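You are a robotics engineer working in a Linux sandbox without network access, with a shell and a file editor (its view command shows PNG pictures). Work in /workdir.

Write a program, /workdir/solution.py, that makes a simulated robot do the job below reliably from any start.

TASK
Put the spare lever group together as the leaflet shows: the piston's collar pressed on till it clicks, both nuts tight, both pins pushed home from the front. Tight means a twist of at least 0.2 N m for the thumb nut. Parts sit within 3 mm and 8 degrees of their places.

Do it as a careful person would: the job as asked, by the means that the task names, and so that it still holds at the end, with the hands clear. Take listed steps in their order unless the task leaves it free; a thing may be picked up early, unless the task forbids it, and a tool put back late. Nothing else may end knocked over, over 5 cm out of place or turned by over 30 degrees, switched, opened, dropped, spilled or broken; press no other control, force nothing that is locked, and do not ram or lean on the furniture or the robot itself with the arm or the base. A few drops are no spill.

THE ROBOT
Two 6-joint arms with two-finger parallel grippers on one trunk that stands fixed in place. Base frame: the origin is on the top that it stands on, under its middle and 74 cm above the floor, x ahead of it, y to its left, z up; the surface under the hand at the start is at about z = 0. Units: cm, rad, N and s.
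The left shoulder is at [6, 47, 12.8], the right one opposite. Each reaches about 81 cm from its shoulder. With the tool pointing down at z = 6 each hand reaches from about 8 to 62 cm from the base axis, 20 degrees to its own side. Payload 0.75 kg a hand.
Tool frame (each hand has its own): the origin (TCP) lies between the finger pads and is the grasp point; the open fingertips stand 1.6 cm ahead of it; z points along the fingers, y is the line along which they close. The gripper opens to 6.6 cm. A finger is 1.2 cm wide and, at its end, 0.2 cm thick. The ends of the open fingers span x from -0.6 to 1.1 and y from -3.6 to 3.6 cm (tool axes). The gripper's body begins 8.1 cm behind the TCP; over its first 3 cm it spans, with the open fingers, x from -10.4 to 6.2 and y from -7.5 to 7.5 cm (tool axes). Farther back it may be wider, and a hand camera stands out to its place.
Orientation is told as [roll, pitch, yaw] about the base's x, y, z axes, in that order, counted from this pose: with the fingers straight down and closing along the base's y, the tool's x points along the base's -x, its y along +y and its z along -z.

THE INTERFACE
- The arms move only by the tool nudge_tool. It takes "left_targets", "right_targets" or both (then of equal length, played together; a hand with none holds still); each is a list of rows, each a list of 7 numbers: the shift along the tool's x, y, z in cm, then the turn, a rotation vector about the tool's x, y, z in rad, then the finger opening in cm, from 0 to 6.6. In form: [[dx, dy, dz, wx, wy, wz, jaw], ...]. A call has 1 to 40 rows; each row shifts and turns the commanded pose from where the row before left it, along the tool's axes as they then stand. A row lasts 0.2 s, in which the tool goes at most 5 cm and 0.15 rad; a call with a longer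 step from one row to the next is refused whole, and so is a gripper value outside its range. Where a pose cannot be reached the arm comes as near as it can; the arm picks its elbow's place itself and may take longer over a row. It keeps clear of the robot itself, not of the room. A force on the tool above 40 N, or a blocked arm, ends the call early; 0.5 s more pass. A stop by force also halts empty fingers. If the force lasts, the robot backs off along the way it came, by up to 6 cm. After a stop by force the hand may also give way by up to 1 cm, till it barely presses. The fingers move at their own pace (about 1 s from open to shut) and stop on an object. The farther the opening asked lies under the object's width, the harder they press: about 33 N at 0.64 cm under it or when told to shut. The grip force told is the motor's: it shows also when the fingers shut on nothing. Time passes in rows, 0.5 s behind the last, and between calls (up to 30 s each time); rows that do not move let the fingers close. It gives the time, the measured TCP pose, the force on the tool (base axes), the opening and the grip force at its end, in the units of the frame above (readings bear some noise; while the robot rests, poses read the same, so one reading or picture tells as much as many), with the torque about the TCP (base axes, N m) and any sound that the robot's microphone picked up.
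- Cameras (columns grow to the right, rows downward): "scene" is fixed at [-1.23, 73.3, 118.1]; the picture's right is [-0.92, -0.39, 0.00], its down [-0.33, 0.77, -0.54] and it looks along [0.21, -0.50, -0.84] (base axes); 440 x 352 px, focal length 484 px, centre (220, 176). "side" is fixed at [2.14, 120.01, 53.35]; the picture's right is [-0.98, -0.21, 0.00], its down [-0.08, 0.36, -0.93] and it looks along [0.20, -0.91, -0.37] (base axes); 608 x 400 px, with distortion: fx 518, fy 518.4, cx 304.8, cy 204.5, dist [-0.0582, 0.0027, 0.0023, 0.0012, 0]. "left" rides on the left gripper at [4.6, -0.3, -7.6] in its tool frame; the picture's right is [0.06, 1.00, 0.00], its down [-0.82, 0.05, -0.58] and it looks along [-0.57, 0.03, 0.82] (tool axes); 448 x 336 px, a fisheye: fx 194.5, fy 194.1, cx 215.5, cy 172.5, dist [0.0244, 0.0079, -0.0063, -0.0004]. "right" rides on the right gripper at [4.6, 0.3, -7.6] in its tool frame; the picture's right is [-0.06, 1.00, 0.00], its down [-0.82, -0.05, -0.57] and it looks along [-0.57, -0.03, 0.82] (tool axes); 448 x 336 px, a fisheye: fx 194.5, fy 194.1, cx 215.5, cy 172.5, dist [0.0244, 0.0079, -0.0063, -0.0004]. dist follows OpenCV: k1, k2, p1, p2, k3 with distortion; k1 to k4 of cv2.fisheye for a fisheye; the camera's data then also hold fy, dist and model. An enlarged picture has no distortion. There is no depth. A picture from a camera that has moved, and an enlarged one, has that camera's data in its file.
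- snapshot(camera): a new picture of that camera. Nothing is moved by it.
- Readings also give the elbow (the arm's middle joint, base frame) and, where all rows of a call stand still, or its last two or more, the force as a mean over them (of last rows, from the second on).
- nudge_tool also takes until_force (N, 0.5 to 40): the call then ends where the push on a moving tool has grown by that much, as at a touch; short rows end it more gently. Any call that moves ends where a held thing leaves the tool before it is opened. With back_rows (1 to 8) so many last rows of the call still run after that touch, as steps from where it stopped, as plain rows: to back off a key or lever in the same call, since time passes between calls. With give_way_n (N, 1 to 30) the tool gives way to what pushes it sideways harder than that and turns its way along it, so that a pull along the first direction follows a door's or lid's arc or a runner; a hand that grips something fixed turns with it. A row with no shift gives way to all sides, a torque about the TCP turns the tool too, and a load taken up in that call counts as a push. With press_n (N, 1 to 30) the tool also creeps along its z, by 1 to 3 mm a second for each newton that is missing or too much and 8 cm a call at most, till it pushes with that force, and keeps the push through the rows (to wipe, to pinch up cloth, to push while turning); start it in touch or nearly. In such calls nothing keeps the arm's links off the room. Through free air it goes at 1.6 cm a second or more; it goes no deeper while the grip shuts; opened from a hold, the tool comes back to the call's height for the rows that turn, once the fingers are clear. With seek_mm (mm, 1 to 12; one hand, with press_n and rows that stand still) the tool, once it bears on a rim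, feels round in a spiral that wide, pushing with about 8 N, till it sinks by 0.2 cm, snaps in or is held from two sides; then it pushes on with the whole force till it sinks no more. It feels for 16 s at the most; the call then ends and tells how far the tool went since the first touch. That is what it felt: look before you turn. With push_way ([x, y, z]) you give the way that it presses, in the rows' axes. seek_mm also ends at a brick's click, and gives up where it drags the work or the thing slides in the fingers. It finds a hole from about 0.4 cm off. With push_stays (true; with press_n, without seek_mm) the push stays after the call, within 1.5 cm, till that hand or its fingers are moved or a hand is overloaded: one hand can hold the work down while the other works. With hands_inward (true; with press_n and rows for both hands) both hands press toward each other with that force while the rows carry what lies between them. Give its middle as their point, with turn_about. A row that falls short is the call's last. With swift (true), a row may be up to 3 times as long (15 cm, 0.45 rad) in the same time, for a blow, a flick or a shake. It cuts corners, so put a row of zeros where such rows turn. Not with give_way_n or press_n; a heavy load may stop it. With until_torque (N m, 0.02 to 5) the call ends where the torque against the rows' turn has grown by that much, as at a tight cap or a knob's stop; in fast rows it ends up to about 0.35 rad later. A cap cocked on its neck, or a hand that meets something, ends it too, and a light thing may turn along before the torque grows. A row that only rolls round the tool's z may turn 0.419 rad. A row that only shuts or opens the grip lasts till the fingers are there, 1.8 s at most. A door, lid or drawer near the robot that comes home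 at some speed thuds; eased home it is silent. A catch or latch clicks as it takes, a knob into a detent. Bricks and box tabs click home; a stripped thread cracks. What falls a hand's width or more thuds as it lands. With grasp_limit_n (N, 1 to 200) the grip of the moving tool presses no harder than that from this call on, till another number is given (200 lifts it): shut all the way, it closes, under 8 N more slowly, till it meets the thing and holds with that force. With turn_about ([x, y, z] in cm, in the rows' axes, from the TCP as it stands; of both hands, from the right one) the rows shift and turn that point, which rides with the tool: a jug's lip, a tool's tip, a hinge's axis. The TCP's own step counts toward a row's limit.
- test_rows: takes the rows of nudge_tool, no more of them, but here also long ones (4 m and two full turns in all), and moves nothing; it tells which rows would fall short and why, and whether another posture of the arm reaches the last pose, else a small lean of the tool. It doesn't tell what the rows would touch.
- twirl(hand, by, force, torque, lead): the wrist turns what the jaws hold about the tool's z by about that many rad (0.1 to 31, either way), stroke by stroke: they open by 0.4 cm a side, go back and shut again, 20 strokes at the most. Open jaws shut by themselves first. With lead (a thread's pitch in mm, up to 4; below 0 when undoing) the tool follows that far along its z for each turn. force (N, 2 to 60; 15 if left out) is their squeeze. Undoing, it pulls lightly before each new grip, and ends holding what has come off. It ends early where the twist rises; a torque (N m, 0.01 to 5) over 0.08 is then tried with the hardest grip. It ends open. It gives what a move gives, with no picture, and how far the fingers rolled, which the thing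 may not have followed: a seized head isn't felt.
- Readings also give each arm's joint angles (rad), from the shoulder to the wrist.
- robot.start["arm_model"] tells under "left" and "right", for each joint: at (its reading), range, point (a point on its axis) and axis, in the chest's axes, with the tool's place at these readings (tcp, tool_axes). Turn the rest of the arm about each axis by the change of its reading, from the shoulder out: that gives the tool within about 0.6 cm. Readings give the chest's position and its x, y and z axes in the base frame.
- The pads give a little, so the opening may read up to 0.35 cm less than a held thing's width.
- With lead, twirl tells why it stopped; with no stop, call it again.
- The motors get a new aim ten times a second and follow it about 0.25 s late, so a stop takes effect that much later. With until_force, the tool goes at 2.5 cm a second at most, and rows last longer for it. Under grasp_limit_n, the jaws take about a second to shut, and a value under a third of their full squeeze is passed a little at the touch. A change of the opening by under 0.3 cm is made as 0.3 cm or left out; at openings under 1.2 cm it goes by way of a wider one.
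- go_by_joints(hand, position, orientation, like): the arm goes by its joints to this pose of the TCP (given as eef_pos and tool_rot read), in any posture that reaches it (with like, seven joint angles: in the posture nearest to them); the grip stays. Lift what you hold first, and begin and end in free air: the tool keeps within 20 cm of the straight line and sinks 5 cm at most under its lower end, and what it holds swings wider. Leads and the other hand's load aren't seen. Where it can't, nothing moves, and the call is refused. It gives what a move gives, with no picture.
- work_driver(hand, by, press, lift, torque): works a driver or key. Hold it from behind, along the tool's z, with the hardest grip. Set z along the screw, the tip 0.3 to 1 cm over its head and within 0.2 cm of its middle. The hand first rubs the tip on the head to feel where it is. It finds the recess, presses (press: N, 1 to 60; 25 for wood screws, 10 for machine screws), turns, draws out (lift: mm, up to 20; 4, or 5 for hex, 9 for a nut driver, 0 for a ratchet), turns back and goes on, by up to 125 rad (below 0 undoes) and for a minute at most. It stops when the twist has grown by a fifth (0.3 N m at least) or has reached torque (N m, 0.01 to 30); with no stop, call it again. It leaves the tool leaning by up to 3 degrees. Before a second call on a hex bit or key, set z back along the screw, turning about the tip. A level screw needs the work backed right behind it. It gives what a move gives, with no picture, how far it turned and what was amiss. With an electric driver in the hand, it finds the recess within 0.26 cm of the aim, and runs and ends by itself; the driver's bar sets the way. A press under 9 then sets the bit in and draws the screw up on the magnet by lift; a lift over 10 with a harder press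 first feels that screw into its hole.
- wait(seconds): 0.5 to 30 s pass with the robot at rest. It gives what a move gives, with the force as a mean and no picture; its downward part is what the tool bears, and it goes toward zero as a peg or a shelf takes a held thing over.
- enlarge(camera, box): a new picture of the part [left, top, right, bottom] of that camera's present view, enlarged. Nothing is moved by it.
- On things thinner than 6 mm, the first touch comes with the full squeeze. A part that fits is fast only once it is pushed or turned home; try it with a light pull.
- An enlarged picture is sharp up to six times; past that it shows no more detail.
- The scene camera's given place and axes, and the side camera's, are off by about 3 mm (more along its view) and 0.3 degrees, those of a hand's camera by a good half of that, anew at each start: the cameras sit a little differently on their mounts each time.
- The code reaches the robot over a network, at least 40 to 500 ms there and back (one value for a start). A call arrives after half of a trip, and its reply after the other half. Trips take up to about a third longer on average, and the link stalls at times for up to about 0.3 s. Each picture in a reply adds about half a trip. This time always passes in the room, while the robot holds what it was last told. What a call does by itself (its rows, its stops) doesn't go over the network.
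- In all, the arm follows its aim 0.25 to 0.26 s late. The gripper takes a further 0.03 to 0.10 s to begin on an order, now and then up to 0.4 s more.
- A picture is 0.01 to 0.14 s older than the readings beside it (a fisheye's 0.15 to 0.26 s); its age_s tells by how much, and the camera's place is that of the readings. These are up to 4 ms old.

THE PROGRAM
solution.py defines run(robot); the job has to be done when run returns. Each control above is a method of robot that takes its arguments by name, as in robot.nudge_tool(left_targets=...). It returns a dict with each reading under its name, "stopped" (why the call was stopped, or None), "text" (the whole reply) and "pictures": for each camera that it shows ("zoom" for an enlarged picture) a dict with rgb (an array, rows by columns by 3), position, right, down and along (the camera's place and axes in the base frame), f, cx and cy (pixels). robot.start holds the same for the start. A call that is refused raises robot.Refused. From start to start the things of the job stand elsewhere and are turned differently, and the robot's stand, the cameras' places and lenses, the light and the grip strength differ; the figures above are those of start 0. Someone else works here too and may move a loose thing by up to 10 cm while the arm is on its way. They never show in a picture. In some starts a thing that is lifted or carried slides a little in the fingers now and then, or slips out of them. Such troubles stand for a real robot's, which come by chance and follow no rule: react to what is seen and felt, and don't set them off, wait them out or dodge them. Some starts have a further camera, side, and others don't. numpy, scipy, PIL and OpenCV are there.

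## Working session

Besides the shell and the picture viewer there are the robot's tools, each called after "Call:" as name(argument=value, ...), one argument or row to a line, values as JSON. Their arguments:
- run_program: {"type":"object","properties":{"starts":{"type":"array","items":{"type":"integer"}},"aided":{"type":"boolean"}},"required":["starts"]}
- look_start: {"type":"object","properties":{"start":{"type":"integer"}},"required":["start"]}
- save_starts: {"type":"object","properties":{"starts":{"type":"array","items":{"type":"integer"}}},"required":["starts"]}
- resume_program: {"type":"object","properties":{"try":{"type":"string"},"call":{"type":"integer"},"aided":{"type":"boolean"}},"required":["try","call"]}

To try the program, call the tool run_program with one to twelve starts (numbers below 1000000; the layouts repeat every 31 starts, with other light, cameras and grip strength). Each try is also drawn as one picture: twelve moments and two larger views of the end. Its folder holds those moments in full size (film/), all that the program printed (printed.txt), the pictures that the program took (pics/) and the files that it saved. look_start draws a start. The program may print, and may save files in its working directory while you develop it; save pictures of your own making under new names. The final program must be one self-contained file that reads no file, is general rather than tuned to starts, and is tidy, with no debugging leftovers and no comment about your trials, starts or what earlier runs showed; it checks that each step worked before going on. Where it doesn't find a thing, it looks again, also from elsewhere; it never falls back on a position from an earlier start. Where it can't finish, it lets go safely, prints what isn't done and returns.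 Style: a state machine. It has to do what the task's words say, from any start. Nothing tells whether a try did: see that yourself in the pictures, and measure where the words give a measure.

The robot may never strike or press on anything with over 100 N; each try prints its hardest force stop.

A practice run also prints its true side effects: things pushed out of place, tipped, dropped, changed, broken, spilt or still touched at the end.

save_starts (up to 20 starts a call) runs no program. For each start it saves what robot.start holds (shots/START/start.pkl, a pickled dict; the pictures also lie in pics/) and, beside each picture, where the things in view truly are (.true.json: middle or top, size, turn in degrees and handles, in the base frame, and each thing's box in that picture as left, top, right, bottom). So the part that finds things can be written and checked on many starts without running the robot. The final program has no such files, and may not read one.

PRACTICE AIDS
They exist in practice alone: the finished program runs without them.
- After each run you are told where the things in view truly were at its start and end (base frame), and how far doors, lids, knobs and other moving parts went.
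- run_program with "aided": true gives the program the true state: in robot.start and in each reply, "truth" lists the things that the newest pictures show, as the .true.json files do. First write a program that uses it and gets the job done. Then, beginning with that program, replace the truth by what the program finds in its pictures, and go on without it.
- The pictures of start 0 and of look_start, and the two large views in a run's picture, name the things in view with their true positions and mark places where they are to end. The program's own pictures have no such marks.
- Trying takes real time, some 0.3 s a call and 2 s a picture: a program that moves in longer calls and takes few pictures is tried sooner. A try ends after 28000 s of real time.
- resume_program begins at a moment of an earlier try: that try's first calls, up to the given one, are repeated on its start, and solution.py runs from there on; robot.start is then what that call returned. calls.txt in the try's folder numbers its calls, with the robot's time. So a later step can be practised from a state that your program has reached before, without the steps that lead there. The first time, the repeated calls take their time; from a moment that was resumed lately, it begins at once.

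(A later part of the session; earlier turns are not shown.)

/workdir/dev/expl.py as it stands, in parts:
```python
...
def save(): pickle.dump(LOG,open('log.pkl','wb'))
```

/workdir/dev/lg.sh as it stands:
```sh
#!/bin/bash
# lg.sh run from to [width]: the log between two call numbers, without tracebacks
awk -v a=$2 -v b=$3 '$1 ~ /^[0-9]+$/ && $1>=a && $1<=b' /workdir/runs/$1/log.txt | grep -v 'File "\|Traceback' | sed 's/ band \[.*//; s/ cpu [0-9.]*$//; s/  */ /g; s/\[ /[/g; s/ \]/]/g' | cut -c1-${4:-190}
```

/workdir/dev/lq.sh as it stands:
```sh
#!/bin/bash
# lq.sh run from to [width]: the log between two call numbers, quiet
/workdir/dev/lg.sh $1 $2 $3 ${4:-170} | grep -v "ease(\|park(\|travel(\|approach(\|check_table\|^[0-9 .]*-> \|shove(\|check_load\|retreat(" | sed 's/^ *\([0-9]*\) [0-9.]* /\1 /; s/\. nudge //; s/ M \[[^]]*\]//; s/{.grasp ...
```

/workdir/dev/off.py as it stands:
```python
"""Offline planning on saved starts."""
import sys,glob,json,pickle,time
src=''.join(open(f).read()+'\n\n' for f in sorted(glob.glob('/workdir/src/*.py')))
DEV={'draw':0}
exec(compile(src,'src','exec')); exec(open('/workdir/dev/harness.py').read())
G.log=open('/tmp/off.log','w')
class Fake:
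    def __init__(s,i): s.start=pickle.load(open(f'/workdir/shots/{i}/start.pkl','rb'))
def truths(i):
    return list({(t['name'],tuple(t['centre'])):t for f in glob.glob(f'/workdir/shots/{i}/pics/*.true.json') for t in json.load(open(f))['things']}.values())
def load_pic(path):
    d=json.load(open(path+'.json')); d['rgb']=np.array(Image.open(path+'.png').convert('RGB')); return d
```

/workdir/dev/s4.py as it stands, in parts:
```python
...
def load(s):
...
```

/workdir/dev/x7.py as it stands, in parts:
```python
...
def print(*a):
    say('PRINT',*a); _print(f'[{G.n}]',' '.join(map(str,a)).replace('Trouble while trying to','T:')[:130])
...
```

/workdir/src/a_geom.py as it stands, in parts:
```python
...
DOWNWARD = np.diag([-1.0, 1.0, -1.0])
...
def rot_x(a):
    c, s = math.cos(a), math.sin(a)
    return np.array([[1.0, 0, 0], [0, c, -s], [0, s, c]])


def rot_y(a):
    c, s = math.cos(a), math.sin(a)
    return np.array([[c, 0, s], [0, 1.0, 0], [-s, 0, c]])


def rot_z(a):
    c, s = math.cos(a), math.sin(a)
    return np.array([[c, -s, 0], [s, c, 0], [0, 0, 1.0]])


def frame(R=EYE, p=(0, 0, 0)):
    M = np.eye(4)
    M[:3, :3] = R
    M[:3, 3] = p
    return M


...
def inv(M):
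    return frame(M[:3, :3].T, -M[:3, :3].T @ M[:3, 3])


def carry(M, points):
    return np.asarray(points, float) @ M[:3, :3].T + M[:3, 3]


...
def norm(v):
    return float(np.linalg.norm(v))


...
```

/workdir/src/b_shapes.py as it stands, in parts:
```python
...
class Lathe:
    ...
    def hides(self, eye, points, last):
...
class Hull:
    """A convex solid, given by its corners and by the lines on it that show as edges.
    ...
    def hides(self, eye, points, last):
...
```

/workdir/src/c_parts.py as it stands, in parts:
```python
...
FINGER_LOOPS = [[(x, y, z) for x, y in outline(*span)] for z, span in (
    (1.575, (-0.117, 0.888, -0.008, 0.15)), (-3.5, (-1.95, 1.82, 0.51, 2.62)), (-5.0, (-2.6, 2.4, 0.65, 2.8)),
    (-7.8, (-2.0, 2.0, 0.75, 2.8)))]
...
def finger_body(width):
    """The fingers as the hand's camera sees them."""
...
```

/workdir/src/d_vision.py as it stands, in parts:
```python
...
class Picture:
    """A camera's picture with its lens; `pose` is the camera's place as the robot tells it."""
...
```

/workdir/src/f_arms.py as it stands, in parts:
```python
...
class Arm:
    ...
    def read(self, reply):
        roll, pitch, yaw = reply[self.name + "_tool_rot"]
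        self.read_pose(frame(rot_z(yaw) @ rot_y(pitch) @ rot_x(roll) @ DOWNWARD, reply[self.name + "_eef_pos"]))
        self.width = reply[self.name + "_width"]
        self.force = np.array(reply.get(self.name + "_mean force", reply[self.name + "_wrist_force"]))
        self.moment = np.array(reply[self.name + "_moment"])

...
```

```bash
cd /workdir; python3 - <<'E'
import pickle,glob
for f in sorted(glob.glob('/workdir/runs/04[45]*/calls.pkl')):
    c=0
    for n,name,k,r in pickle.load(open(f,'rb')):
        m=[(a[:5],v) for a,v in r.items() if 'out of reach' in a]
        if m:
            c+=1
            if c<5: print(f.split('/')[-2],n,m)
    print(f,c)
E
dev/lq.sh 045_start3 945 978 200 | grep -v "^[0-9]* settled" | head -70
```

```text
/workdir/runs/044_start0/calls.pkl 0
044_start12 382 [('right', 'row 6 (row 6: the arm is stretched; short by 1.1 cm and 0.0 rad)')]
044_start12 386 [('right', 'row 4 (row 4: the arm is stretched; short by 1.1 cm and 0.0 rad)')]
/workdir/runs/044_start12/calls.pkl 2
044_start17 367 [('left ', 'row 26 (row 26: joint 5 at its end (1 is at the shoulder); short by 1.1 cm and 0.035 rad)')]
044_start17 368 [('left ', "row 1 (row 1: the arm can't take that pose from this posture; short by 2.8 cm and 0.035 rad)")]
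044_start17 369 [('left ', 'row 1 (row 1: joint 5 at its end (1 is at the shoulder); short by 0.7 cm and 0.052 rad)')]
044_start17 383 [('left ', 'row 1 (row 1: joint 5 at its end (1 is at the shoulder); short by 4.0 cm and 0.07 rad)')]
/workdir/runs/044_start17/calls.pkl 15
/workdir/runs/044_start26/calls.pkl 0
/workdir/runs/044_start4/calls.pkl 0
/workdir/runs/044_start8/calls.pkl 0
/workdir/runs/045_start12/calls.pkl 0
/workdir/runs/045_start13/calls.pkl 0
/workdir/runs/045_start17/calls.pkl 0
/workdir/runs/045_start26/calls.pkl 0
/workdir/runs/045_start27/calls.pkl 0
045_start3 870 [('right', "row 4 (row 4: the arm would meet the robot's body; short by 0.4 cm and 0.0 rad)")]
045_start3 871 [('right', "row 2 (row 2: the arm would meet the robot's body; short by 0.8 cm and 0.0 rad)")]
045_start3 873 [('right', "row 3 (row 3: the arm would meet the robot's body; short by 0.5 cm and 0.0 rad)")]
045_start3 874 [('right', "row 3 (row 3: the arm would meet the robot's body; short by 0.4 cm and 0.0 rad)")]
/workdir/runs/045_start3/calls.pkl 21
/workdir/runs/045_start4/calls.pkl 0
/workdir/runs/045_start8/calls.pkl 0
945 see pin OK score 0.61 n 160 chi 2.7 off [-0.07 -0.29 -0.04] [0.3 0.3 -0.4] sd 0.40 err [-0.13 0.47 -0.01] tilt 90.0/90 yaw -134.5/-44.0
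945 STATE fetch | push a pin home | real 1167
945 take(pin,_)
946 l 1 pos [26.58 47.44 29.63] F [-0.3 -0.2 -0.2] w 2.74 0.0 
947 r 36 pos [26.93 -47.86 29.65] F [5.4 1.6 3.1] w 2.23 0.1 
948 r 2 pos [26.79 -47.94 29.85] F [1.3 -0.7 -4.2] w 2.23 0.2 
949 l 33 pos [17.2 -0.74 18.33] F [-0.7 14.6 -4.5] w 2.74 0.0 
951 l 7 pos [17.31 -0.79 9.24] F [0. 6.4 0.7] w 2.74 0.0 
951 sight(left,pin)
952 see pin OK score 0.61 n 154 chi 16.0 off [-0.15 -0.48 -0.37] [-0.2 0.7 -0.3] sd 0.24 err [-0.28 0.09 -0.03] tilt 90.0/90 yaw -134.0/-44.0
953 l 9 pos [17.09 -1.61 3.57] F [0.2 -3.4 3.8] w 2.74 0.0 
953 sight(left,pin)
954 see pin OK score 0.51 n 226 chi 1.5 off [-0.02 -0. 0.] [0.6 0.6 -0.3] sd 0.11 err [-0.27 0.09 -0.03] tilt 90.0/90 yaw -133.8/-44.0
955 l 2 pos [17.07 -1.5 2.94] F [-0.8 15.2 -0.3] w 2.74 0.0 
956 l 2 pos [16.98 -1.5 2.93] F [-1.5 9.4 -1.6] w 2.74 0.0 
957 l 2 pos [17.03 -1.5 2.97] F [-0.5 8.9 -0.7] w 2.74 0.1 
958 l 2 pos [17.01 -1.5 2.97] F [-0.4 3.3 0.4] w 2.74 0.0 
959 l 2 pos [17.1 -1.51 3.] F [0.3 -6.9 0.9] w 2.74 0.0 
960 l 3 pos [17.1 -1.52 2.35] F [0.3 -3.5 3.6] w 2.74 0.1 
961 l 3 pos [17.06 -1.49 1.68] F [0.1 -9.8 3.] w 2.74 0.0 
962 l 1 pos [17.05 -1.48 1.68] F [0.5 -0.8 0.7] w 2.74 0.0 
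963 l 1 g200 pos [17.02 -1.47 1.68] F [-0.5 5.1 0.6] w 1.25 32.8 
964 l 13 pos [16.98 -1.53 8.67] F [0.2 2. -6.2] w 1.23 33.3 
965 see pin OK score 0.55 n 199 chi 1.6 off [0.01 0.06 0.1] [1.6 0.5 -0.2] sd 0.13 err [-0.27 0.08 -0.03] tilt 91.0/89 yaw -132.6/-44.0
965 PLAN left cost 0.71 grip 0.14 home
965 STATE fit | push a pin home | real 1182
965 bring(left,_,_)
966 l 40 pos [34.68 4.64 24.45] F [5.3 -9.6 4.3] w 1.23 33.0 
967 l 4 pos [38.9 -2.46 20.3] F [-6.2 10.2 -4.9] w 1.23 33.0 
969 l 2 pos [39.2 -3.26 19.02] F [-2.1 4.4 0.5] w 1.23 32.9 
970 see pin OK score 0.66 n 89 chi 0.1 off [0. -0. 0.01] [0.4 0.1 -0.] sd 0.07 err [-0.19 -0.03 -0.01] tilt 89.2/92 yaw 120.0/-173.0
970 see lever REJECTED score 0.25 n 145 chi 2.5 off [0.28 -0.07 -0.06] [0. 0.2 -0.] sd 0.19 err [-0.51 0.16 0.07] tilt 0.4/0 yaw -179.5/-178.0
970 sight(left,lever)
971 see lever REJECTED score 0.26 n 145 chi 2.1 off [0.28 -0.06 -0.04] [0.1 0.4 -0.1] sd 0.21 err [-0.51 0.16 0.07] tilt 0.4/0 yaw -179.5/-178.0
972 see lever REJECTED score 0.26 n 144 chi 0.4 off [0.31 -0.09 -0.03] [-0.2 -0.2 0.1] sd 0.94 err [-0.51 0.16 0.07] tilt 0.4/0 yaw -179.5/-178.0
972 PRINT Trouble while trying to push a pin home: the lever is not where it was
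972 STATE recover | push a pin home | real 1191
973 l 3 pos [39.19 -3.3 18.99] F [-3.6 6.3 -0.3] w 1.23 33.2 
973 bring(left,_)
974 l 22 pos [36.88 4.51 18.93] F [0.3 2. -1.6] w 1.23 32.9 
975 PRINT Trouble while trying to push a pin home: not in its place: lever
975 STATE recover | push a pin home | real 1196
976 l 3 pos [36.87 4.51 18.93] F [0.8 -0.1 -0.5] w 1.23 33.3 
976 STATE finish | push a pin home | real 1196
976 bring(left,_)
977 l 3 pos [36.83 4.8 19.51] F [6.8 -12.3 3.9] w 1.23 32.9 
978 PRINT Trouble while trying to push a pin home: not in its place: lever
978 PRINT Not done: push a pin home
```

```bash
cd /workdir; cat dev/mont.py; ls runs/045_start12/v088[0-9]* runs/045_start3/v097*; python3 dev/mont.py /tmp/m.png 2 620 runs/045_start3/v0970.jpg runs/045_start3/v0971.jpg runs/045_start12/v0884.jpg runs/045_start12/v0887.jpg; cat src/d_vision.py
```

```text
import sys
from PIL import Image, ImageDraw
def mont(files,out,cols=3,size=560,rot=False):
    ims=[Image.open(f).convert('RGB') if isinstance(f,str) else Image.fromarray(f) for f in files]
    rows=(len(ims)+cols-1)//cols
    o=Image.new('RGB',(cols*size,rows*size))
    for i,im in enumerate(ims):
        s=size/max(im.size); im=im.resize((int(im.width*s),int(im.height*s)),Image.LANCZOS)
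        if rot: im=im.rotate(180)
        ImageDraw.Draw(im).text((3,3),files[i].split('/')[-1] if isinstance(files[i],str) else str(i),fill=(255,255,0))
        o.paste(im,((i%cols)*size,(i//cols)*size))
    o.save(out)
if __name__=='__main__':
    mont(sys.argv[4:],sys.argv[1],int(sys.argv[2]),abs(int(sys.argv[3])),int(sys.argv[3])<0)
runs/045_start12/v0880.jpg
runs/045_start12/v0884.jpg
runs/045_start12/v0886.jpg
runs/045_start12/v0887.jpg
runs/045_start12/v0888.jpg
runs/045_start3/v0970.jpg
runs/045_start3/v0971.jpg
runs/045_start3/v0972.jpg
# ---------------------------------------------------------------- pictures, and fitting shapes to their edges

class Picture:
    """A camera's picture with its lens; `pose` is the camera's place as the robot tells it."""

    BINS = 8

    def __init__(self, data):
        self.rgb = np.asarray(data["rgb"])
        self.height, self.width = self.rgb.shape[:2]
        self.f = np.array([data["f"], data.get("fy", data["f"])], float)
        self.centre = np.array([data["cx"], data["cy"]], float)
        self.lens, self.dist = data.get("model"), np.array(data.get("dist", ()), float)
        u, _, vt = np.linalg.svd(np.array([data["right"], data["down"], data["along"]], float).T)
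        self.pose = frame(u @ vt, data["position"])
        self._gradient, self._maps = None, {}

    def project(self, points):
        """Pixels (whole numbers at their middles) of points given in the camera's axes."""
        points = np.asarray(points, float)
        xy, z = points[..., :2], points[..., 2:]
        if self.lens == "fisheye":
            r = np.linalg.norm(xy, axis=-1, keepdims=True) + 1e-9
            a = np.minimum(np.arctan2(r, z), 1.6)
            xy = xy / r * a * (1 + sum(k * a ** (2 * i + 2) for i, k in enumerate(self.dist)))
        else:
            xy = xy / np.maximum(z, 0.05)
            if len(self.dist):
                k1, k2, p1, p2, k3 = self.dist
                x, y = xy[..., :1], xy[..., 1:]
                s = np.minimum(x * x + y * y, 2.0)
                xy = xy * (1 + k1 * s + k2 * s * s + k3 * s ** 3) + np.concatenate(
                    [2 * p1 * x * y + p2 * (s + 2 * x * x), p1 * (s + 2 * y * y) + 2 * p2 * x * y], -1)
        return xy * self.f + self.centre - 0.5

    def shows(self, uv, margin=3):
        inside = ((uv[..., 0] > margin) & (uv[..., 0] < self.width - 1 - margin)
                  & (uv[..., 1] > margin) & (uv[..., 1] < self.height - 1 - margin))
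        if self.lens == "fisheye":
            inside &= np.linalg.norm((uv - self.centre) / self.f, axis=-1) < 1.08
        return inside

    @property
    def gradient(self):
        """Colour gradients along the columns and rows, with the darks stretched."""
        if self._gradient is None:
            image = cv2.GaussianBlur(np.sqrt(self.rgb.astype(np.float32) + 8) * 22, (0, 0), 0.7)
            self._gradient = [cv2.Sobel(image, cv2.CV_32F, i, 1 - i, ksize=3, scale=1 / 8) for i in (1, 0)]
        return self._gradient

    def edge_maps(self, blur):
        """For each direction, how near each pixel is to an edge that runs across it, from 0 to 1."""
        if blur not in self._maps:
            gx, gy = self.gradient
            xx, yy, xy = (gx * gx).sum(2), (gy * gy).sum(2), (gx * gy).sum(2)
            angle = 0.5 * np.arctan2(2 * xy, xx - yy)
            power = np.sqrt(xx + yy)
            power = power ** 2 / (power ** 2 + 5.0 ** 2) * (power >= 0.8 * cv2.dilate(power, np.ones((3, 3))))
            disc = cv2.getStructuringElement(cv2.MORPH_ELLIPSE, (2 * int(blur) + 1,) * 2)
            maps = []
            for b in range(self.BINS):
                off = wrap(angle - b * math.pi / self.BINS, math.pi)
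                near = cv2.dilate((power * np.exp(-(off / 0.33) ** 2)).astype(np.float32), disc)
                maps.append(cv2.GaussianBlur(near, (0, 0), 0.6 * blur))
            self._maps[blur] = np.array(maps)
        return self._maps[blur]

    def edges_across(self, uv, normal, reach):
        """The strength, from 0 to 1, and the exact offset of the edges on each normal within reach."""
        offsets = np.arange(-reach - 1, reach + 2, dtype=np.float32)
        along = np.c_[-normal[:, 1], normal[:, 0]]
        spots = uv[:, None] + normal[:, None] * offsets[None, :, None]
        gx, gy = (sum(cv2.remap(g, (spots + along[:, None] * s).astype(np.float32), None, cv2.INTER_LINEAR)
                      for s in (-1.5, 0, 1.5)) / 3 for g in self.gradient)
        nx, ny = normal[:, 0, None, None], normal[:, 1, None, None]
        across = np.linalg.norm(gx * nx + gy * ny, axis=2)
        aside = np.linalg.norm(gy * nx - gx * ny, axis=2)[:, 1:-1]
        before, here, after = across[:, :-2], across[:, 1:-1], across[:, 2:]
        peak = (here > before) & (here >= after)
        fine = 0.5 * (before - after) / np.minimum(before - 2 * here + after, -1e-6)
        strength = peak * here ** 2 / (here ** 2 + 4.0 ** 2) * np.exp(-(np.arctan2(aside, here) / 0.45) ** 2)
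        strength *= (here / (here + 25.0)) ** 0.3 * 1.25
        return np.minimum(strength, 1), offsets[1:-1] + np.clip(fine, -0.5, 0.5)


class Fit:
    """A body's pose in a camera's axes, what the edges tell about it, and how well they match."""

    def __init__(self, pose, info, score, count, by_shape):
        self.pose, self.info, self.score, self.count, self.by_shape = pose, info, score, count, by_shape


def edge_samples(picture, body, pose, blockers, spacing, most=900):
    """Evenly spread points on the body's edges that the picture should show."""
    eye = inv(pose)[:3, 3]
    pixel = max(norm(pose[:3, 3]), 6.0) / picture.f[0]
    points, tangents, owner = visible_edges(body, eye, max(0.05, spacing * pixel),
                                            [(inv(pose) @ M, b) for M, b in blockers])
    uv, _, length = project_edges(picture, pose, points, tangents)
    keep = np.flatnonzero(picture.shows(uv) & (carry(pose, points)[:, 2] > 1) & (length * pixel > 0.2))
    if len(keep) > most:
        keep = keep[np.linspace(0, len(keep) - 1, most).astype(int)]
    return points[keep], tangents[keep], owner[keep]


def project_edges(picture, pose, points, tangents):
    uv = picture.project(carry(pose, points))
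    run = (picture.project(carry(pose, points + 0.01 * tangents)) - uv) / 0.01
    return uv, unit(np.c_[-run[:, 1], run[:, 0]]), np.linalg.norm(run, axis=1)


def edge_slopes(picture, pose, points, normal):
    """How far each point moves along its normal, in pixels, for a step of the pose."""
    where = carry(pose, points)
    uv = picture.project(where)
    slope = np.stack([((picture.project(where + 1e-3 * e) - uv) * normal).sum(1) / 1e-3 for e in EYE], 1)
    return np.c_[slope, np.cross(where - pose[:3, 3], slope)]


def match_edges(picture, uv, normal, sigma):
    """For each point: the offset to its edge, the weight of that, and how sure the match is."""
    strength, offset = picture.edges_across(uv, normal, int(math.ceil(3 * sigma)))
    near = strength * np.exp(-0.5 * (offset / sigma) ** 2)
    total = near.sum(1)
    return (near * offset).sum(1) / (total + 1e-9), total / (total + 0.15), near.max(1)


def refine(picture, body, pose, guess, spread, blockers=(), sigmas=(4, 2.5, 1.5, 1.0)):
    """Pull the pose onto the picture's edges; `guess` with its covariance `spread` holds what they leave open."""
    prior = np.linalg.inv(spread)
    for sigma in sigmas:
        points, tangents, owner = edge_samples(picture, body, pose, blockers, 4)
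        if len(points) < 8:
            return None
        for _ in range(4):
            uv, normal, _ = project_edges(picture, pose, points, tangents)
            offset, weight, sure = match_edges(picture, uv, normal, sigma)
            slopes = edge_slopes(picture, pose, points, normal)
            weight = weight / (1.2 ** 2 + sigma ** 2)
            info = slopes.T @ (slopes * weight[:, None])
            step = np.linalg.solve(info + prior, slopes.T @ (weight * offset) * 1.3 + prior @ gap(pose, guess))
            pose = nudged(pose, step)
            if np.abs(slopes @ step).max() < 0.1 * sigma:
                break
    by_shape = {}
    for tag in {shape.tag for shape in body}:
        mine = np.array([shape.tag == tag for shape in body])[owner]
        by_shape[tag] = (float(sure[mine].mean()) if mine.any() else 0.0, int(mine.sum()))
    return Fit(pose, info, float(sure.mean()), len(points), by_shape)


def slide(picture, body, pose, spread, blockers, tries):
    """Slide the body's outline over the picture as far as `spread` allows; gives the best places with their scores."""
    points, tangents, _ = edge_samples(picture, body, pose, blockers, 7, 260)
    if len(points) < 8:
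        return []
    uv, normal, _ = project_edges(picture, pose, points, tangents)
    moves = np.stack([edge_slopes(picture, pose, points, np.tile(e, (len(points), 1))).mean(0) for e in np.eye(2)])
    wander = moves @ spread @ moves.T + np.eye(2)
    reach = np.minimum(3 * np.sqrt(np.diag(wander)), 130)
    pitch = max(1, int(round(reach.max() / 28)))
    du, dv = (np.arange(-(r // pitch), r // pitch + 1).astype(int) * pitch for r in reach)
    maps = picture.edge_maps(max(2, pitch))
    bins = np.round(np.arctan2(normal[:, 1], normal[:, 0]) / math.pi * picture.BINS).astype(int) % picture.BINS
    u, v = np.round(uv[:, :1]).astype(int) + du, np.round(uv[:, 1:]).astype(int) + dv
    inside = ((v >= 0) & (v < picture.height))[:, :, None] & ((u >= 0) & (u < picture.width))[:, None, :]
    values = maps[bins[:, None, None], v.clip(0, picture.height - 1)[:, :, None], u.clip(0, picture.width - 1)[:, None, :]]
    offsets = np.stack(np.meshgrid(du, dv), -1)
    score = np.where(inside, values, 0.25).mean(0) - 0.004 * (offsets @ np.linalg.inv(wander) * offsets).sum(-1)
    score = score.astype(np.float32)
    peaks = np.argwhere(score >= cv2.dilate(score, np.ones((5, 5))))
    peaks = sorted(peaks, key=lambda p: -score[p[0], p[1]])[:tries]
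    gain = spread @ moves.T @ np.linalg.inv(wander)
    return [(float(score[i, j]), nudged(pose, gain @ offsets[i, j])) for i, j in peaks]


def locate(picture, body, guess, spread, blockers=(), starts=None, tries=3):
    """The best fit of a body near a guess, in the camera's axes; None if the picture does not show it."""
    if starts is None:
        starts = [guess] + [nudged(guess, sign * s) for s in unsure_steps(picture, body, guess, spread)
                            for sign in (1, -1)]
    found = sorted((c for pose in starts for c in slide(picture, body, pose, spread, blockers, 2)), key=lambda c: -c[0])
    fits = [refine(picture, body, pose, guess, spread, blockers) for _, pose in found[:tries]]
    fits = [f for f in fits if f]
    prior = np.linalg.inv(spread)
    return max(fits, key=lambda f: f.score - 0.002 * gap(f.pose, guess) @ prior @ gap(f.pose, guess), default=None)


def unsure_steps(picture, body, pose, spread):
    """Likely steps of the pose that change the outline by more than a slide."""
    points, tangents, _ = edge_samples(picture, body, pose, (), 10, 150)
    if len(points) < 8:
        return []
    slopes = [edge_slopes(picture, pose, points, np.tile(e, (len(points), 1))) for e in np.eye(2)]
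    bend = np.vstack([s - s.mean(0) for s in slopes]) / math.sqrt(len(points))
    root = np.linalg.cholesky(spread)
    _, size, ways = np.linalg.svd(bend @ root, full_matrices=False)
    return [root @ way * k for s, way in zip(size[:3], ways) for k in ((0.8, 1.7) if s > 5 else (1.2,)) if s > 2]
```

View /tmp/m.png

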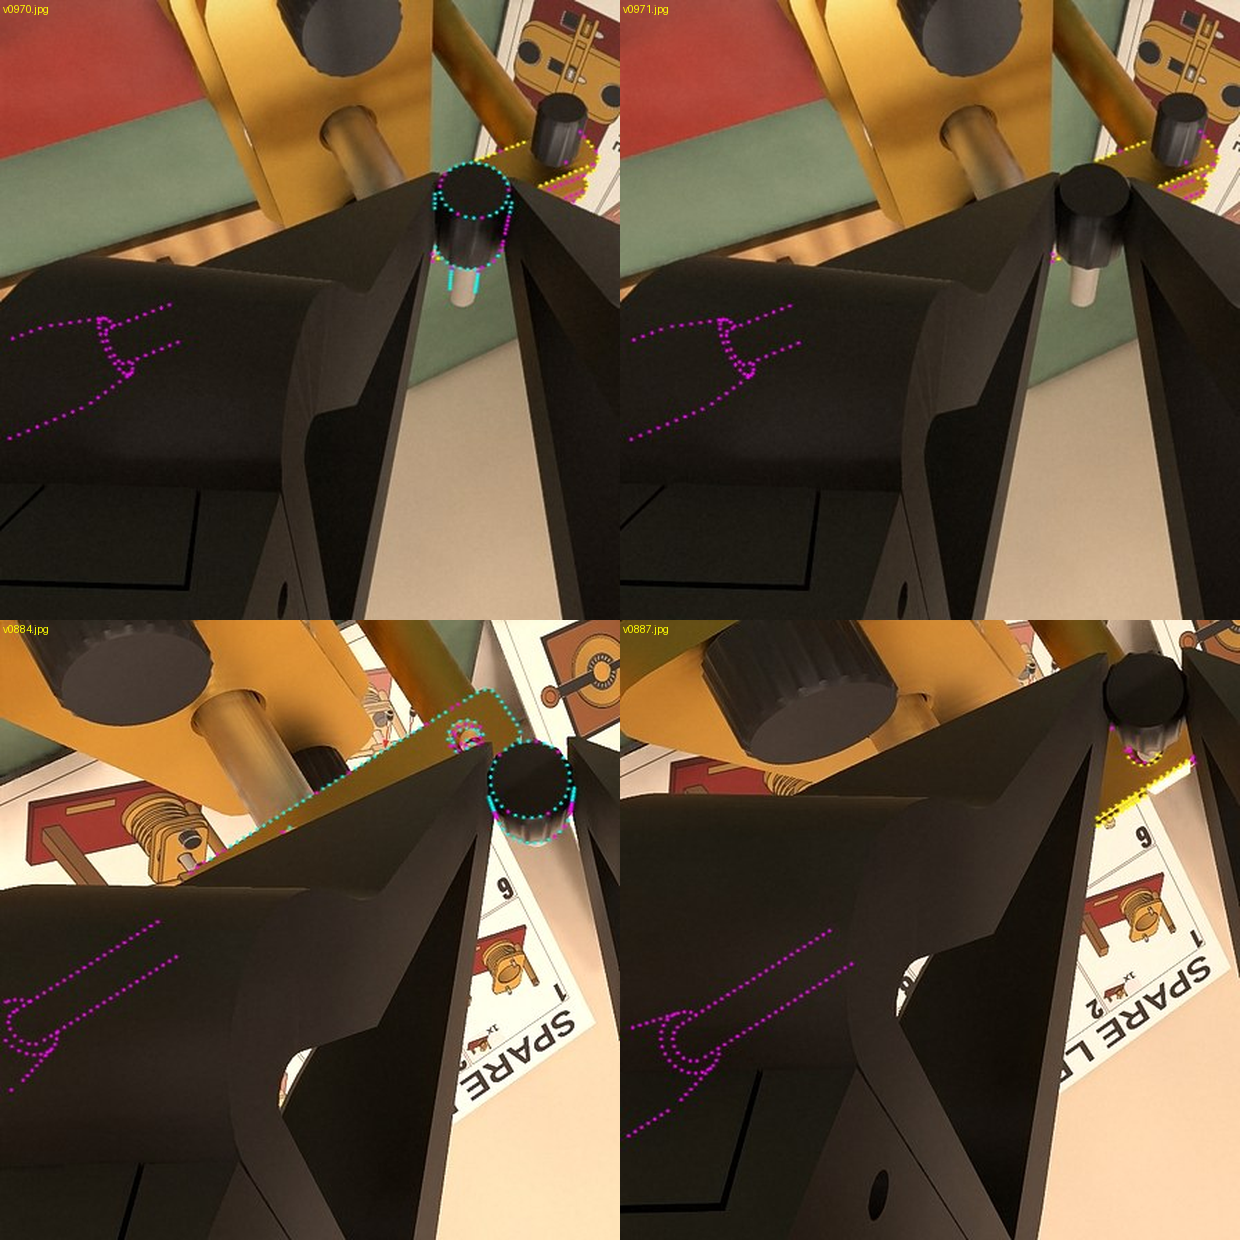

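```bash
cd /workdir; cat src/b_shapes.py | sed -n 1,153p | grep -n "def \|class " ; cat > dev/fb.py <<'E'
exec(open('/workdir/dev/off.py').read())
import os
sys.path.insert(0,'/workdir/dev'); from mont import mont
run='045_start3'; C=pickle.load(open(f'/workdir/runs/{run}/calls.pkl','rb')); w={}; got={}
for n,name,k,r in C:
    for h in ('left','right'):
        if h+'_width' in r: w[h]=r[h+'_width']
    if name=='snapshot' and k['camera'] in w: got.setdefault((k['camera'],round(w[k['camera']]*2)/2),(n,w[k['camera']]))
print(got); print(sorted(os.listdir(f'/workdir/runs/{run}/pics'))[:20], len(os.listdir(f'/workdir/runs/{run}/pics')))
E
python3 dev/fb.py
```

```text
3:class Lathe:
10:    def __init__(self, profile, at=np.eye(4), mute=(), walls=None, tag=""):
15:    def edges(self, eye, step):
38:    def hides(self, eye, points, last):
62:class Hull:
68:    def __init__(self, corners, lines=(), holes=(), at=np.eye(4), tag=""):
74:    def edges(self, eye, step):
80:    def hides(self, eye, points, last):
93:    def distance(self, points):
97:def line_samples(a, b, step):
103:def outline(x0, x1, y0, y1, r=0.0, n=4):
112:def loop(corners):
116:def prism(shape, z0, z1, at=np.eye(4), holes=(), top=None, draw="bts", tag=""):
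126:def box(x0, x1, y0, y1, z0, z1, **more):
130:def bore(radius, chamfer, z0, z1, at=np.eye(4), tag=""):
136:def visible_edges(body, eye, step, blockers=()):
{('left', 6.5): (31, 6.59), ('right', 6.5): (63, 6.59), ('left', 1.0): (102, 0.8), ('left', 6.0): (119, 5.8), ('left', 3.0): (138, 3.0), ('left', 1.5): (153, 1.53), ('right', 6.0): (181, 6.2), ('right', 4.5): (193, 4.42), ('left', 4.5): (232, 4.47), ('left', 4.0): (293, 4.1), ('left', 2.5): (307, 2.55), ('right', 3.5): (338, 3.43), ('right', 5.5): (404, 5.4), ('right', 4.0): (422, 4.0), ('right', 2.5): (435, 2.45), ('right', 3.0): (609, 3.15), ('right', 1.5): (772, 1.62), ('right', 1.0): (813, 1.25)}
['000_left.json', '000_left.png', '000_right.json', '000_right.png', '000_scene.json', '000_scene.png', '000_side.json', '000_side.png', '005_zoom.json', '005_zoom.png', '007_zoom.json', '007_zoom.png', '010_zoom.json', '010_zoom.png', '014_zoom.json', '014_zoom.png', '016_zoom.json', '016_zoom.png', '018_zoom.json', '018_zoom.png'] 504
```

```bash
cd /workdir; sed -n 60,153p src/b_shapes.py; cat > dev/fb.py <<'E'
exec(open('/workdir/dev/off.py').read())
import os
sys.path.insert(0,'/workdir/dev'); from mont import mont
run='045_start3'; files=[]
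def knuckles(width): return []
exec(open('/tmp/kn.py').read())
for n,h,w in ((813,'right',1.25),(609,'right',3.15),(193,'right',4.42),(63,'right',6.59)):
    d=load_pic(f'/workdir/runs/{run}/pics/{n:03d}_{h}'); P=Picture(d); s=pickle.load(open('/workdir/shots/3/start.pkl','rb'))
    roll,pitch,yaw=s[h+'_tool_rot']; T=frame(rot_z(yaw)@rot_y(pitch)@rot_x(roll)@DOWNWARD,s[h+'_eef_pos']); cam=inv(T)@Picture(s['pictures'][h]).pose
    v,u=np.mgrid[0:336:3,0:448:3]; xy=(np.stack([u,v],-1)-P.centre)/P.f; a=np.linalg.norm(xy,axis=-1,keepdims=True)+1e-9
    th=a.copy()
    for _ in range(8): th=a/(1+sum(k*th**(2*i+2) for i,k in enumerate(P.dist)))
    ray=np.concatenate([np.sin(th)*xy/a,np.cos(th)],-1).reshape(-1,3); pts=carry(cam,ray*20)
    im=cv2.resize((np.sqrt(P.rgb/255)*255).astype(np.uint8),None,fx=2,fy=2)
    for body,col in ((finger_body(w),(0,255,255)),(knuckles(w),(255,0,0))):
        if not body: continue
        hid=np.any([b.hides(cam[:3,3],pts,1.0) for b in body],0)
        for x,y in zip(u.ravel()[hid],v.ravel()[hid]): cv2.circle(im,(int(2*x),int(2*y)),1,col,-1)
    files.append(im[:,:])
W=np.vstack([np.hstack(files[:2]),np.hstack(files[2:])]); Image.fromarray(W).resize((1500,1125)).save('/tmp/m.png')
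E
echo "" > /tmp/kn.py; python3 dev/fb.py
```

```text
class Hull:
    """A convex solid, given by its corners and by the lines on it that show as edges.

    `holes` are (centre, axis, radius) of round holes that one can look into.
    """

    def __init__(self, corners, lines=(), holes=(), at=np.eye(4), tag=""):
        self.corners, self.tag = carry(at, corners), tag
        self.lines = [carry(at, line) for line in lines]
        self.holes = [(carry(at, c), at[:3, :3] @ np.array(a, float), r) for c, a, r in holes]
        self.planes = np.unique(ConvexHull(self.corners).equations.round(6), axis=0)

    def edges(self, eye, step):
        parts = [line_samples(a, b, step) for a, b in self.lines]
        if not parts:
            return np.zeros((0, 3)), np.zeros((0, 3))
        return np.vstack([p for p, _ in parts]), np.vstack([d for _, d in parts])

    def hides(self, eye, points, last):
        d = points - eye
        height = self.planes[:, :3] @ eye + self.planes[:, 3] + 0.004
        rate = d @ self.planes[:, :3].T + 1e-12
        t = -height / rate
        enter = np.where(rate < 0, t, 0).max(1)
        leave = np.where(rate > 0, t, 9e9).min(1)
        hidden = (enter < leave) & (enter < last)
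        for centre, axis, radius in self.holes:
            off = eye + d * enter[:, None] - centre
            hidden &= np.linalg.norm(off - np.outer(off @ axis, axis), axis=1) > radius
        return hidden

    def distance(self, points):
        return (points @ self.planes[:, :3].T + self.planes[:, 3]).max(1)


def line_samples(a, b, step):
    a, b = np.array(a, float), np.array(b, float)
    n = max(1, int(round(norm(b - a) / step)))
    return a + np.outer((np.arange(n) + 0.5) / n, b - a), np.tile(unit(b - a), (n, 1))


def outline(x0, x1, y0, y1, r=0.0, n=4):
    """A rectangle with corners rounded by r."""
    if r == 0:
        return [(x1, y1), (x0, y1), (x0, y0), (x1, y0)]
    centres = outline(x0 + r, x1 - r, y0 + r, y1 - r)
    return [(x + r * math.cos(a), y + r * math.sin(a)) for i, (x, y) in enumerate(centres)
            for a in np.linspace(i, i + 1, n + 1) * math.pi / 2]


def loop(corners):
    return list(zip(corners, corners[1:] + corners[:1]))


def prism(shape, z0, z1, at=np.eye(4), holes=(), top=None, draw="bts", tag=""):
    """A solid between `shape` at z0 and `top` at z1; `draw` picks its bottom, top and side edges."""
    low = [(x, y, z0) for x, y in shape]
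    high = [(x, y, z1) for x, y in (top or shape)]
    lines = (loop(low) if "b" in draw else []) + (loop(high) if "t" in draw else [])
    if "s" in draw and len(shape) == 4:
        lines += list(zip(low, high))
    return Hull(low + high, lines, holes, at, tag)


def box(x0, x1, y0, y1, z0, z1, **more):
    return prism(outline(x0, x1, y0, y1), z0, z1, **more)


def bore(radius, chamfer, z0, z1, at=np.eye(4), tag=""):
    """The wall of a through hole with a chamfer at each end."""
    return Lathe([(radius + chamfer, z0), (radius, z0 + chamfer), (radius, z1 - chamfer), (radius + chamfer, z1)],
                 at, walls=(), tag=tag)


def visible_edges(body, eye, step, blockers=()):
    """Points and tangents on the edges of a body (a list of shapes) that an eye sees, and the shape of each.

    `blockers` are (pose, body) of other things, in this body's frame.
    """
    parts = [shape.edges(eye, step) for shape in body]
    points, tangents = np.vstack([p for p, _ in parts]), np.vstack([d for _, d in parts])
    owner = np.concatenate([np.full(len(p), i) for i, (p, _) in enumerate(parts)])
    for pose, shapes, play in [(np.eye(4), body, 0.04)] + [(*blocker, 0.3) for blocker in blockers]:
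        back = inv(pose)
        for shape in shapes:
            if len(points):
                last = 1 - play / np.linalg.norm(points - eye, axis=1)
                keep = ~shape.hides(carry(back, eye), carry(back, points), last)
                points, tangents, owner = points[keep], tangents[keep], owner[keep]
    return points, tangents, owner

Traceback (most recent call last):
  File "/workdir/dev/fb.py", line 8, in <module>
    d=load_pic(f'/workdir/runs/{run}/pics/{n:03d}_{h}'); P=Picture(d); s=pickle.load(open('/workdir/shots/3/start.pkl','rb'))
  File "<string>", line 12, in load_pic
FileNotFoundError: [Errno 2] No such file or directory: '/workdir/runs/045_start3/pics/813_right.json'
```

View /tmp/m.png

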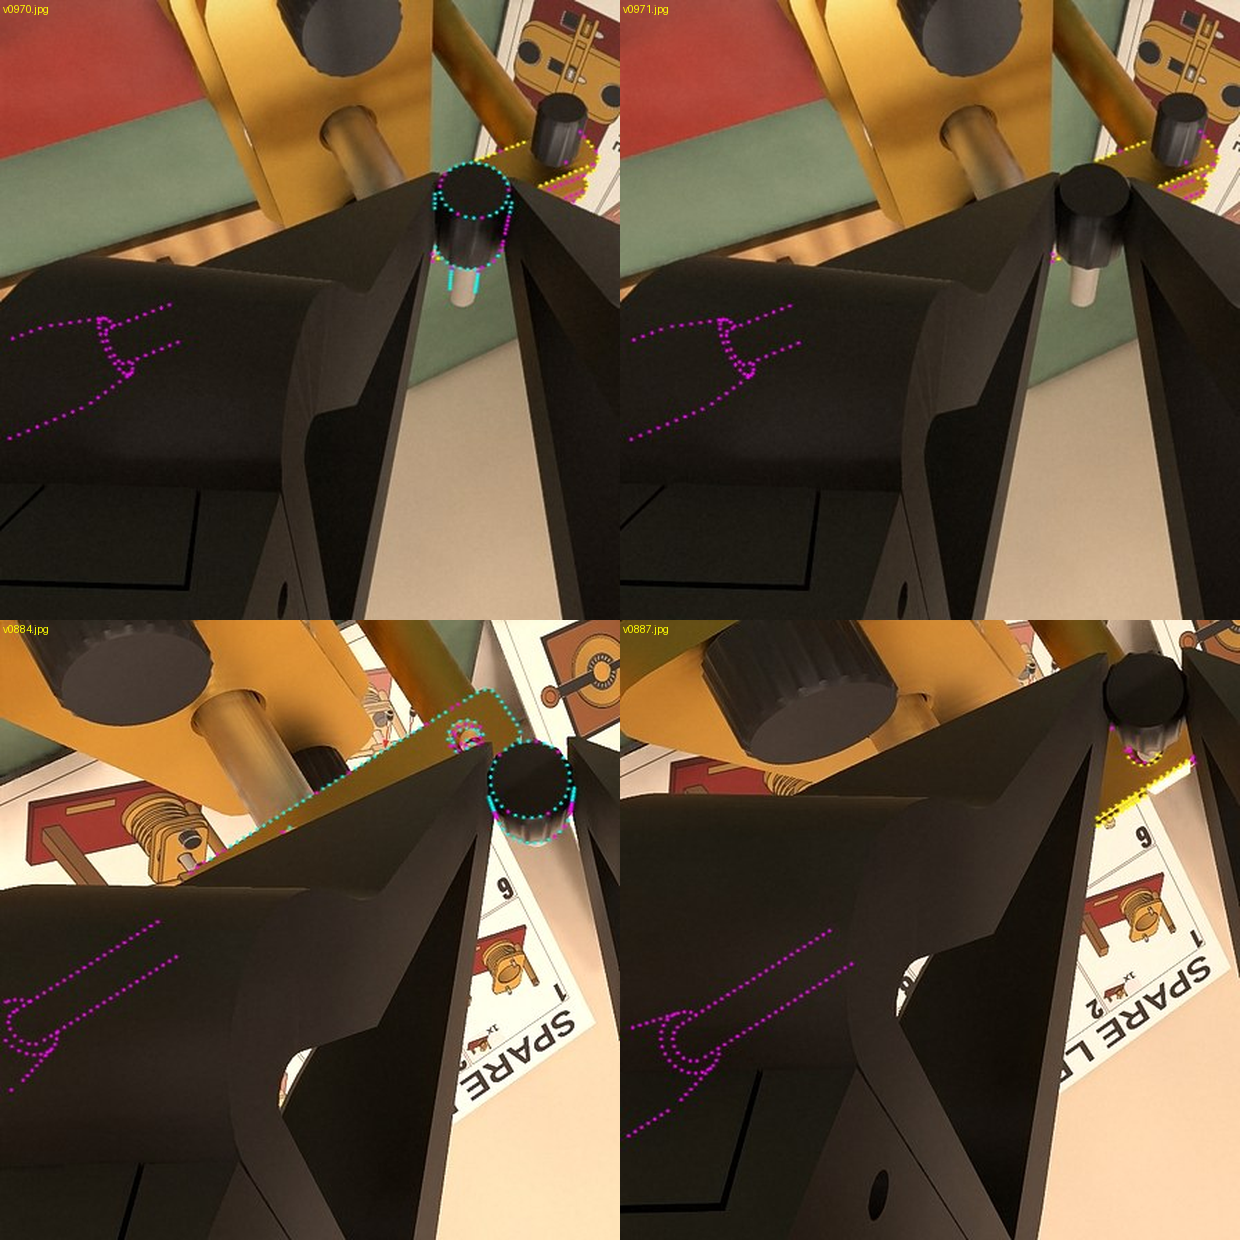

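```bash
cd /workdir; ls runs/045_start3/pics | grep right.png | tr '\n' ' '; python3 - <<'E'
import pickle
C=pickle.load(open('/workdir/runs/045_start3/calls.pkl','rb')); w=6.6; i=0
for n,name,k,r in C:
    w=r.get('right_width',w)
    if name in('snapshot','enlarge'):
        i+=1
        if name=='snapshot' and k['camera']=='right': print((n,i,w),end=' ')
E
```

```text
000_right.png 072_right.png 075_right.png 079_right.png 085_right.png 089_right.png 094_right.png 208_right.png 221_right.png 378_right.png 413_right.png 427_right.png 447_right.png 466_right.png 480_right.png 539_right.png 550_right.png 567_right.png 629_right.png 643_right.png 661_right.png 713_right.png 766_right.png 798_right.png 814_right.png 830_right.png 850_right.png 872_right.png 903_right.png 926_right.png 942_right.png 958_right.png 974_right.png 997_right.png (63, 44, 6.59) (66, 46, 6.59) (69, 47, 6.59) (75, 52, 6.59) (78, 53, 6.59) (83, 56, 6.59) (181, 79, 6.2) (193, 83, 4.42) (338, 113, 3.43) (371, 116, 6.59) (384, 121, 5.77) (404, 125, 5.4) (422, 128, 4.0) (435, 133, 2.45) (492, 144, 4.05) (503, 149, 2.49) (519, 154, 3.39) (578, 162, 3.96) (592, 167, 2.51) (609, 172, 3.15) (659, 179, 3.21) (710, 186, 3.28) (741, 189, 2.44) (757, 192, 3.09) (772, 197, 1.62) (792, 201, 2.81) (813, 207, 1.25) (844, 214, 1.25) (866, 218, 2.73) (882, 222, 2.73) (898, 226, 2.73) (914, 230, 2.73) (936, 236, 1.23) 
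```

```bash
cd /workdir; sed -i "s/((813,'right',1.25),(609,'right',3.15),(193,'right',4.42),(63,'right',6.59))/((872,'right',1.25),(661,'right',3.15),(221,'right',4.42),(72,'right',6.59))/" dev/fb.py; python3 dev/fb.py
```

```text
(no output)
```

View /tmp/m.png

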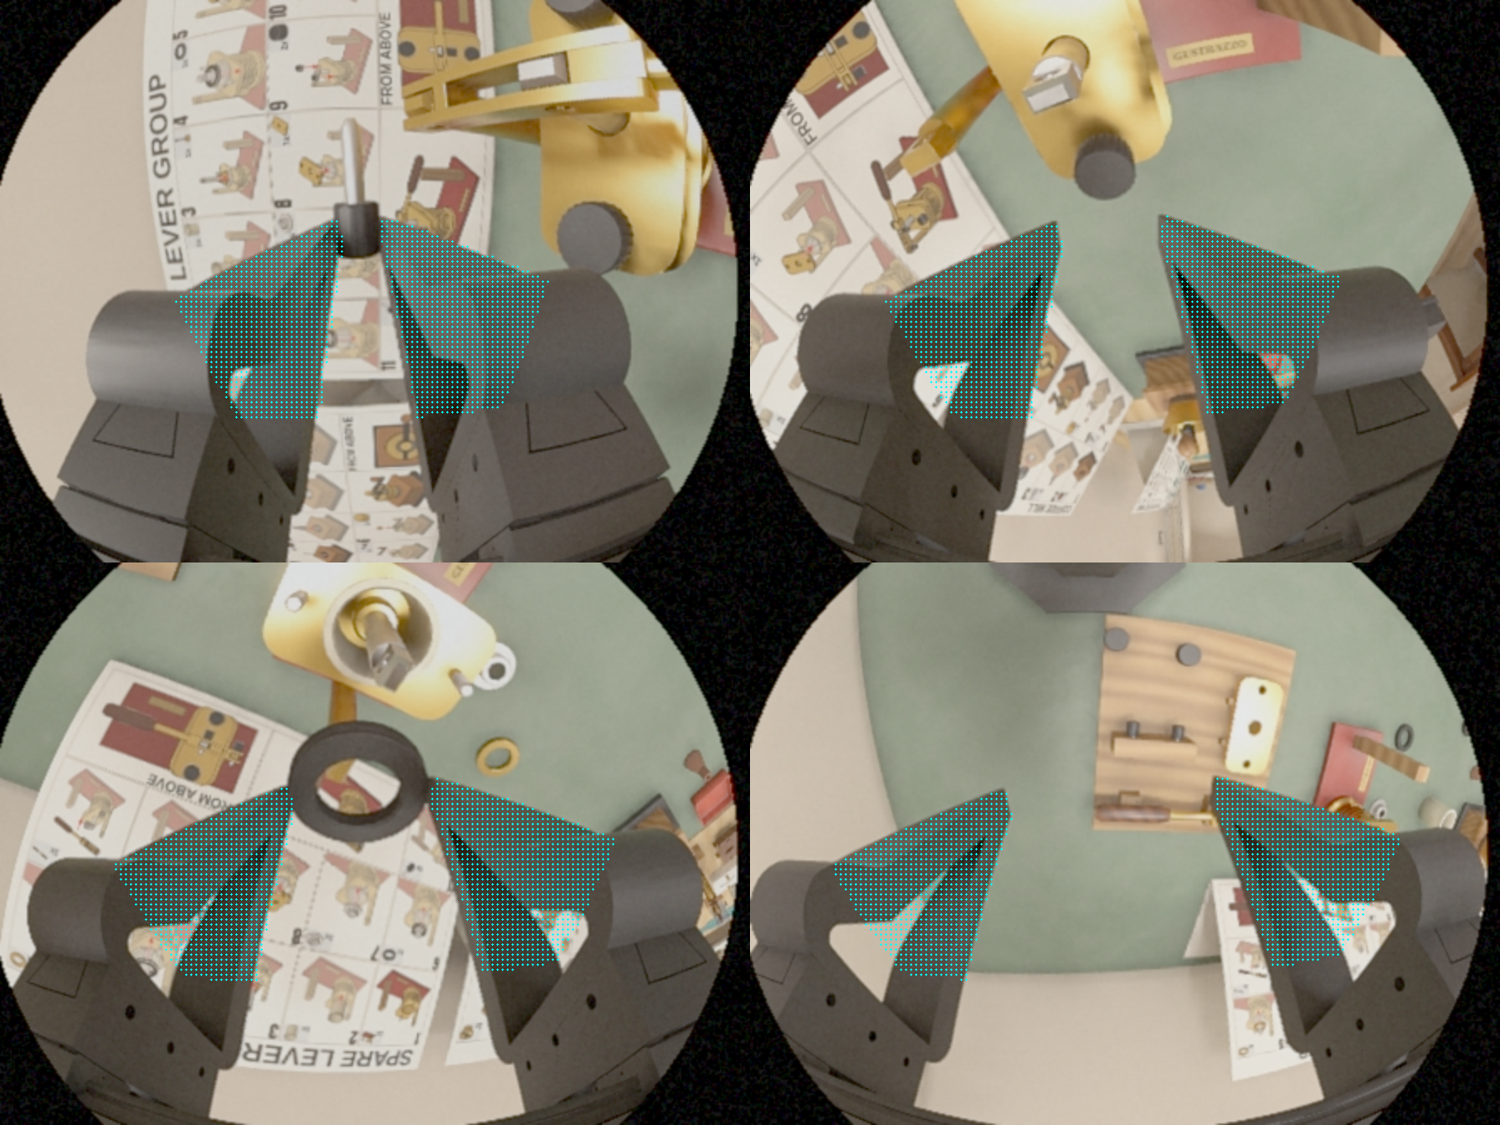

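```bash
cd /workdir; cat > /tmp/kn.py <<'E'
def knuckles(width):
    return [Hull([(x, sign * (y + width / 2), z) for ring in FINGER_LOOPS[1:] for x, y, z in ring]) for sign in (1, -1)]
E
python3 dev/fb.py
```

```text
(no output)
```

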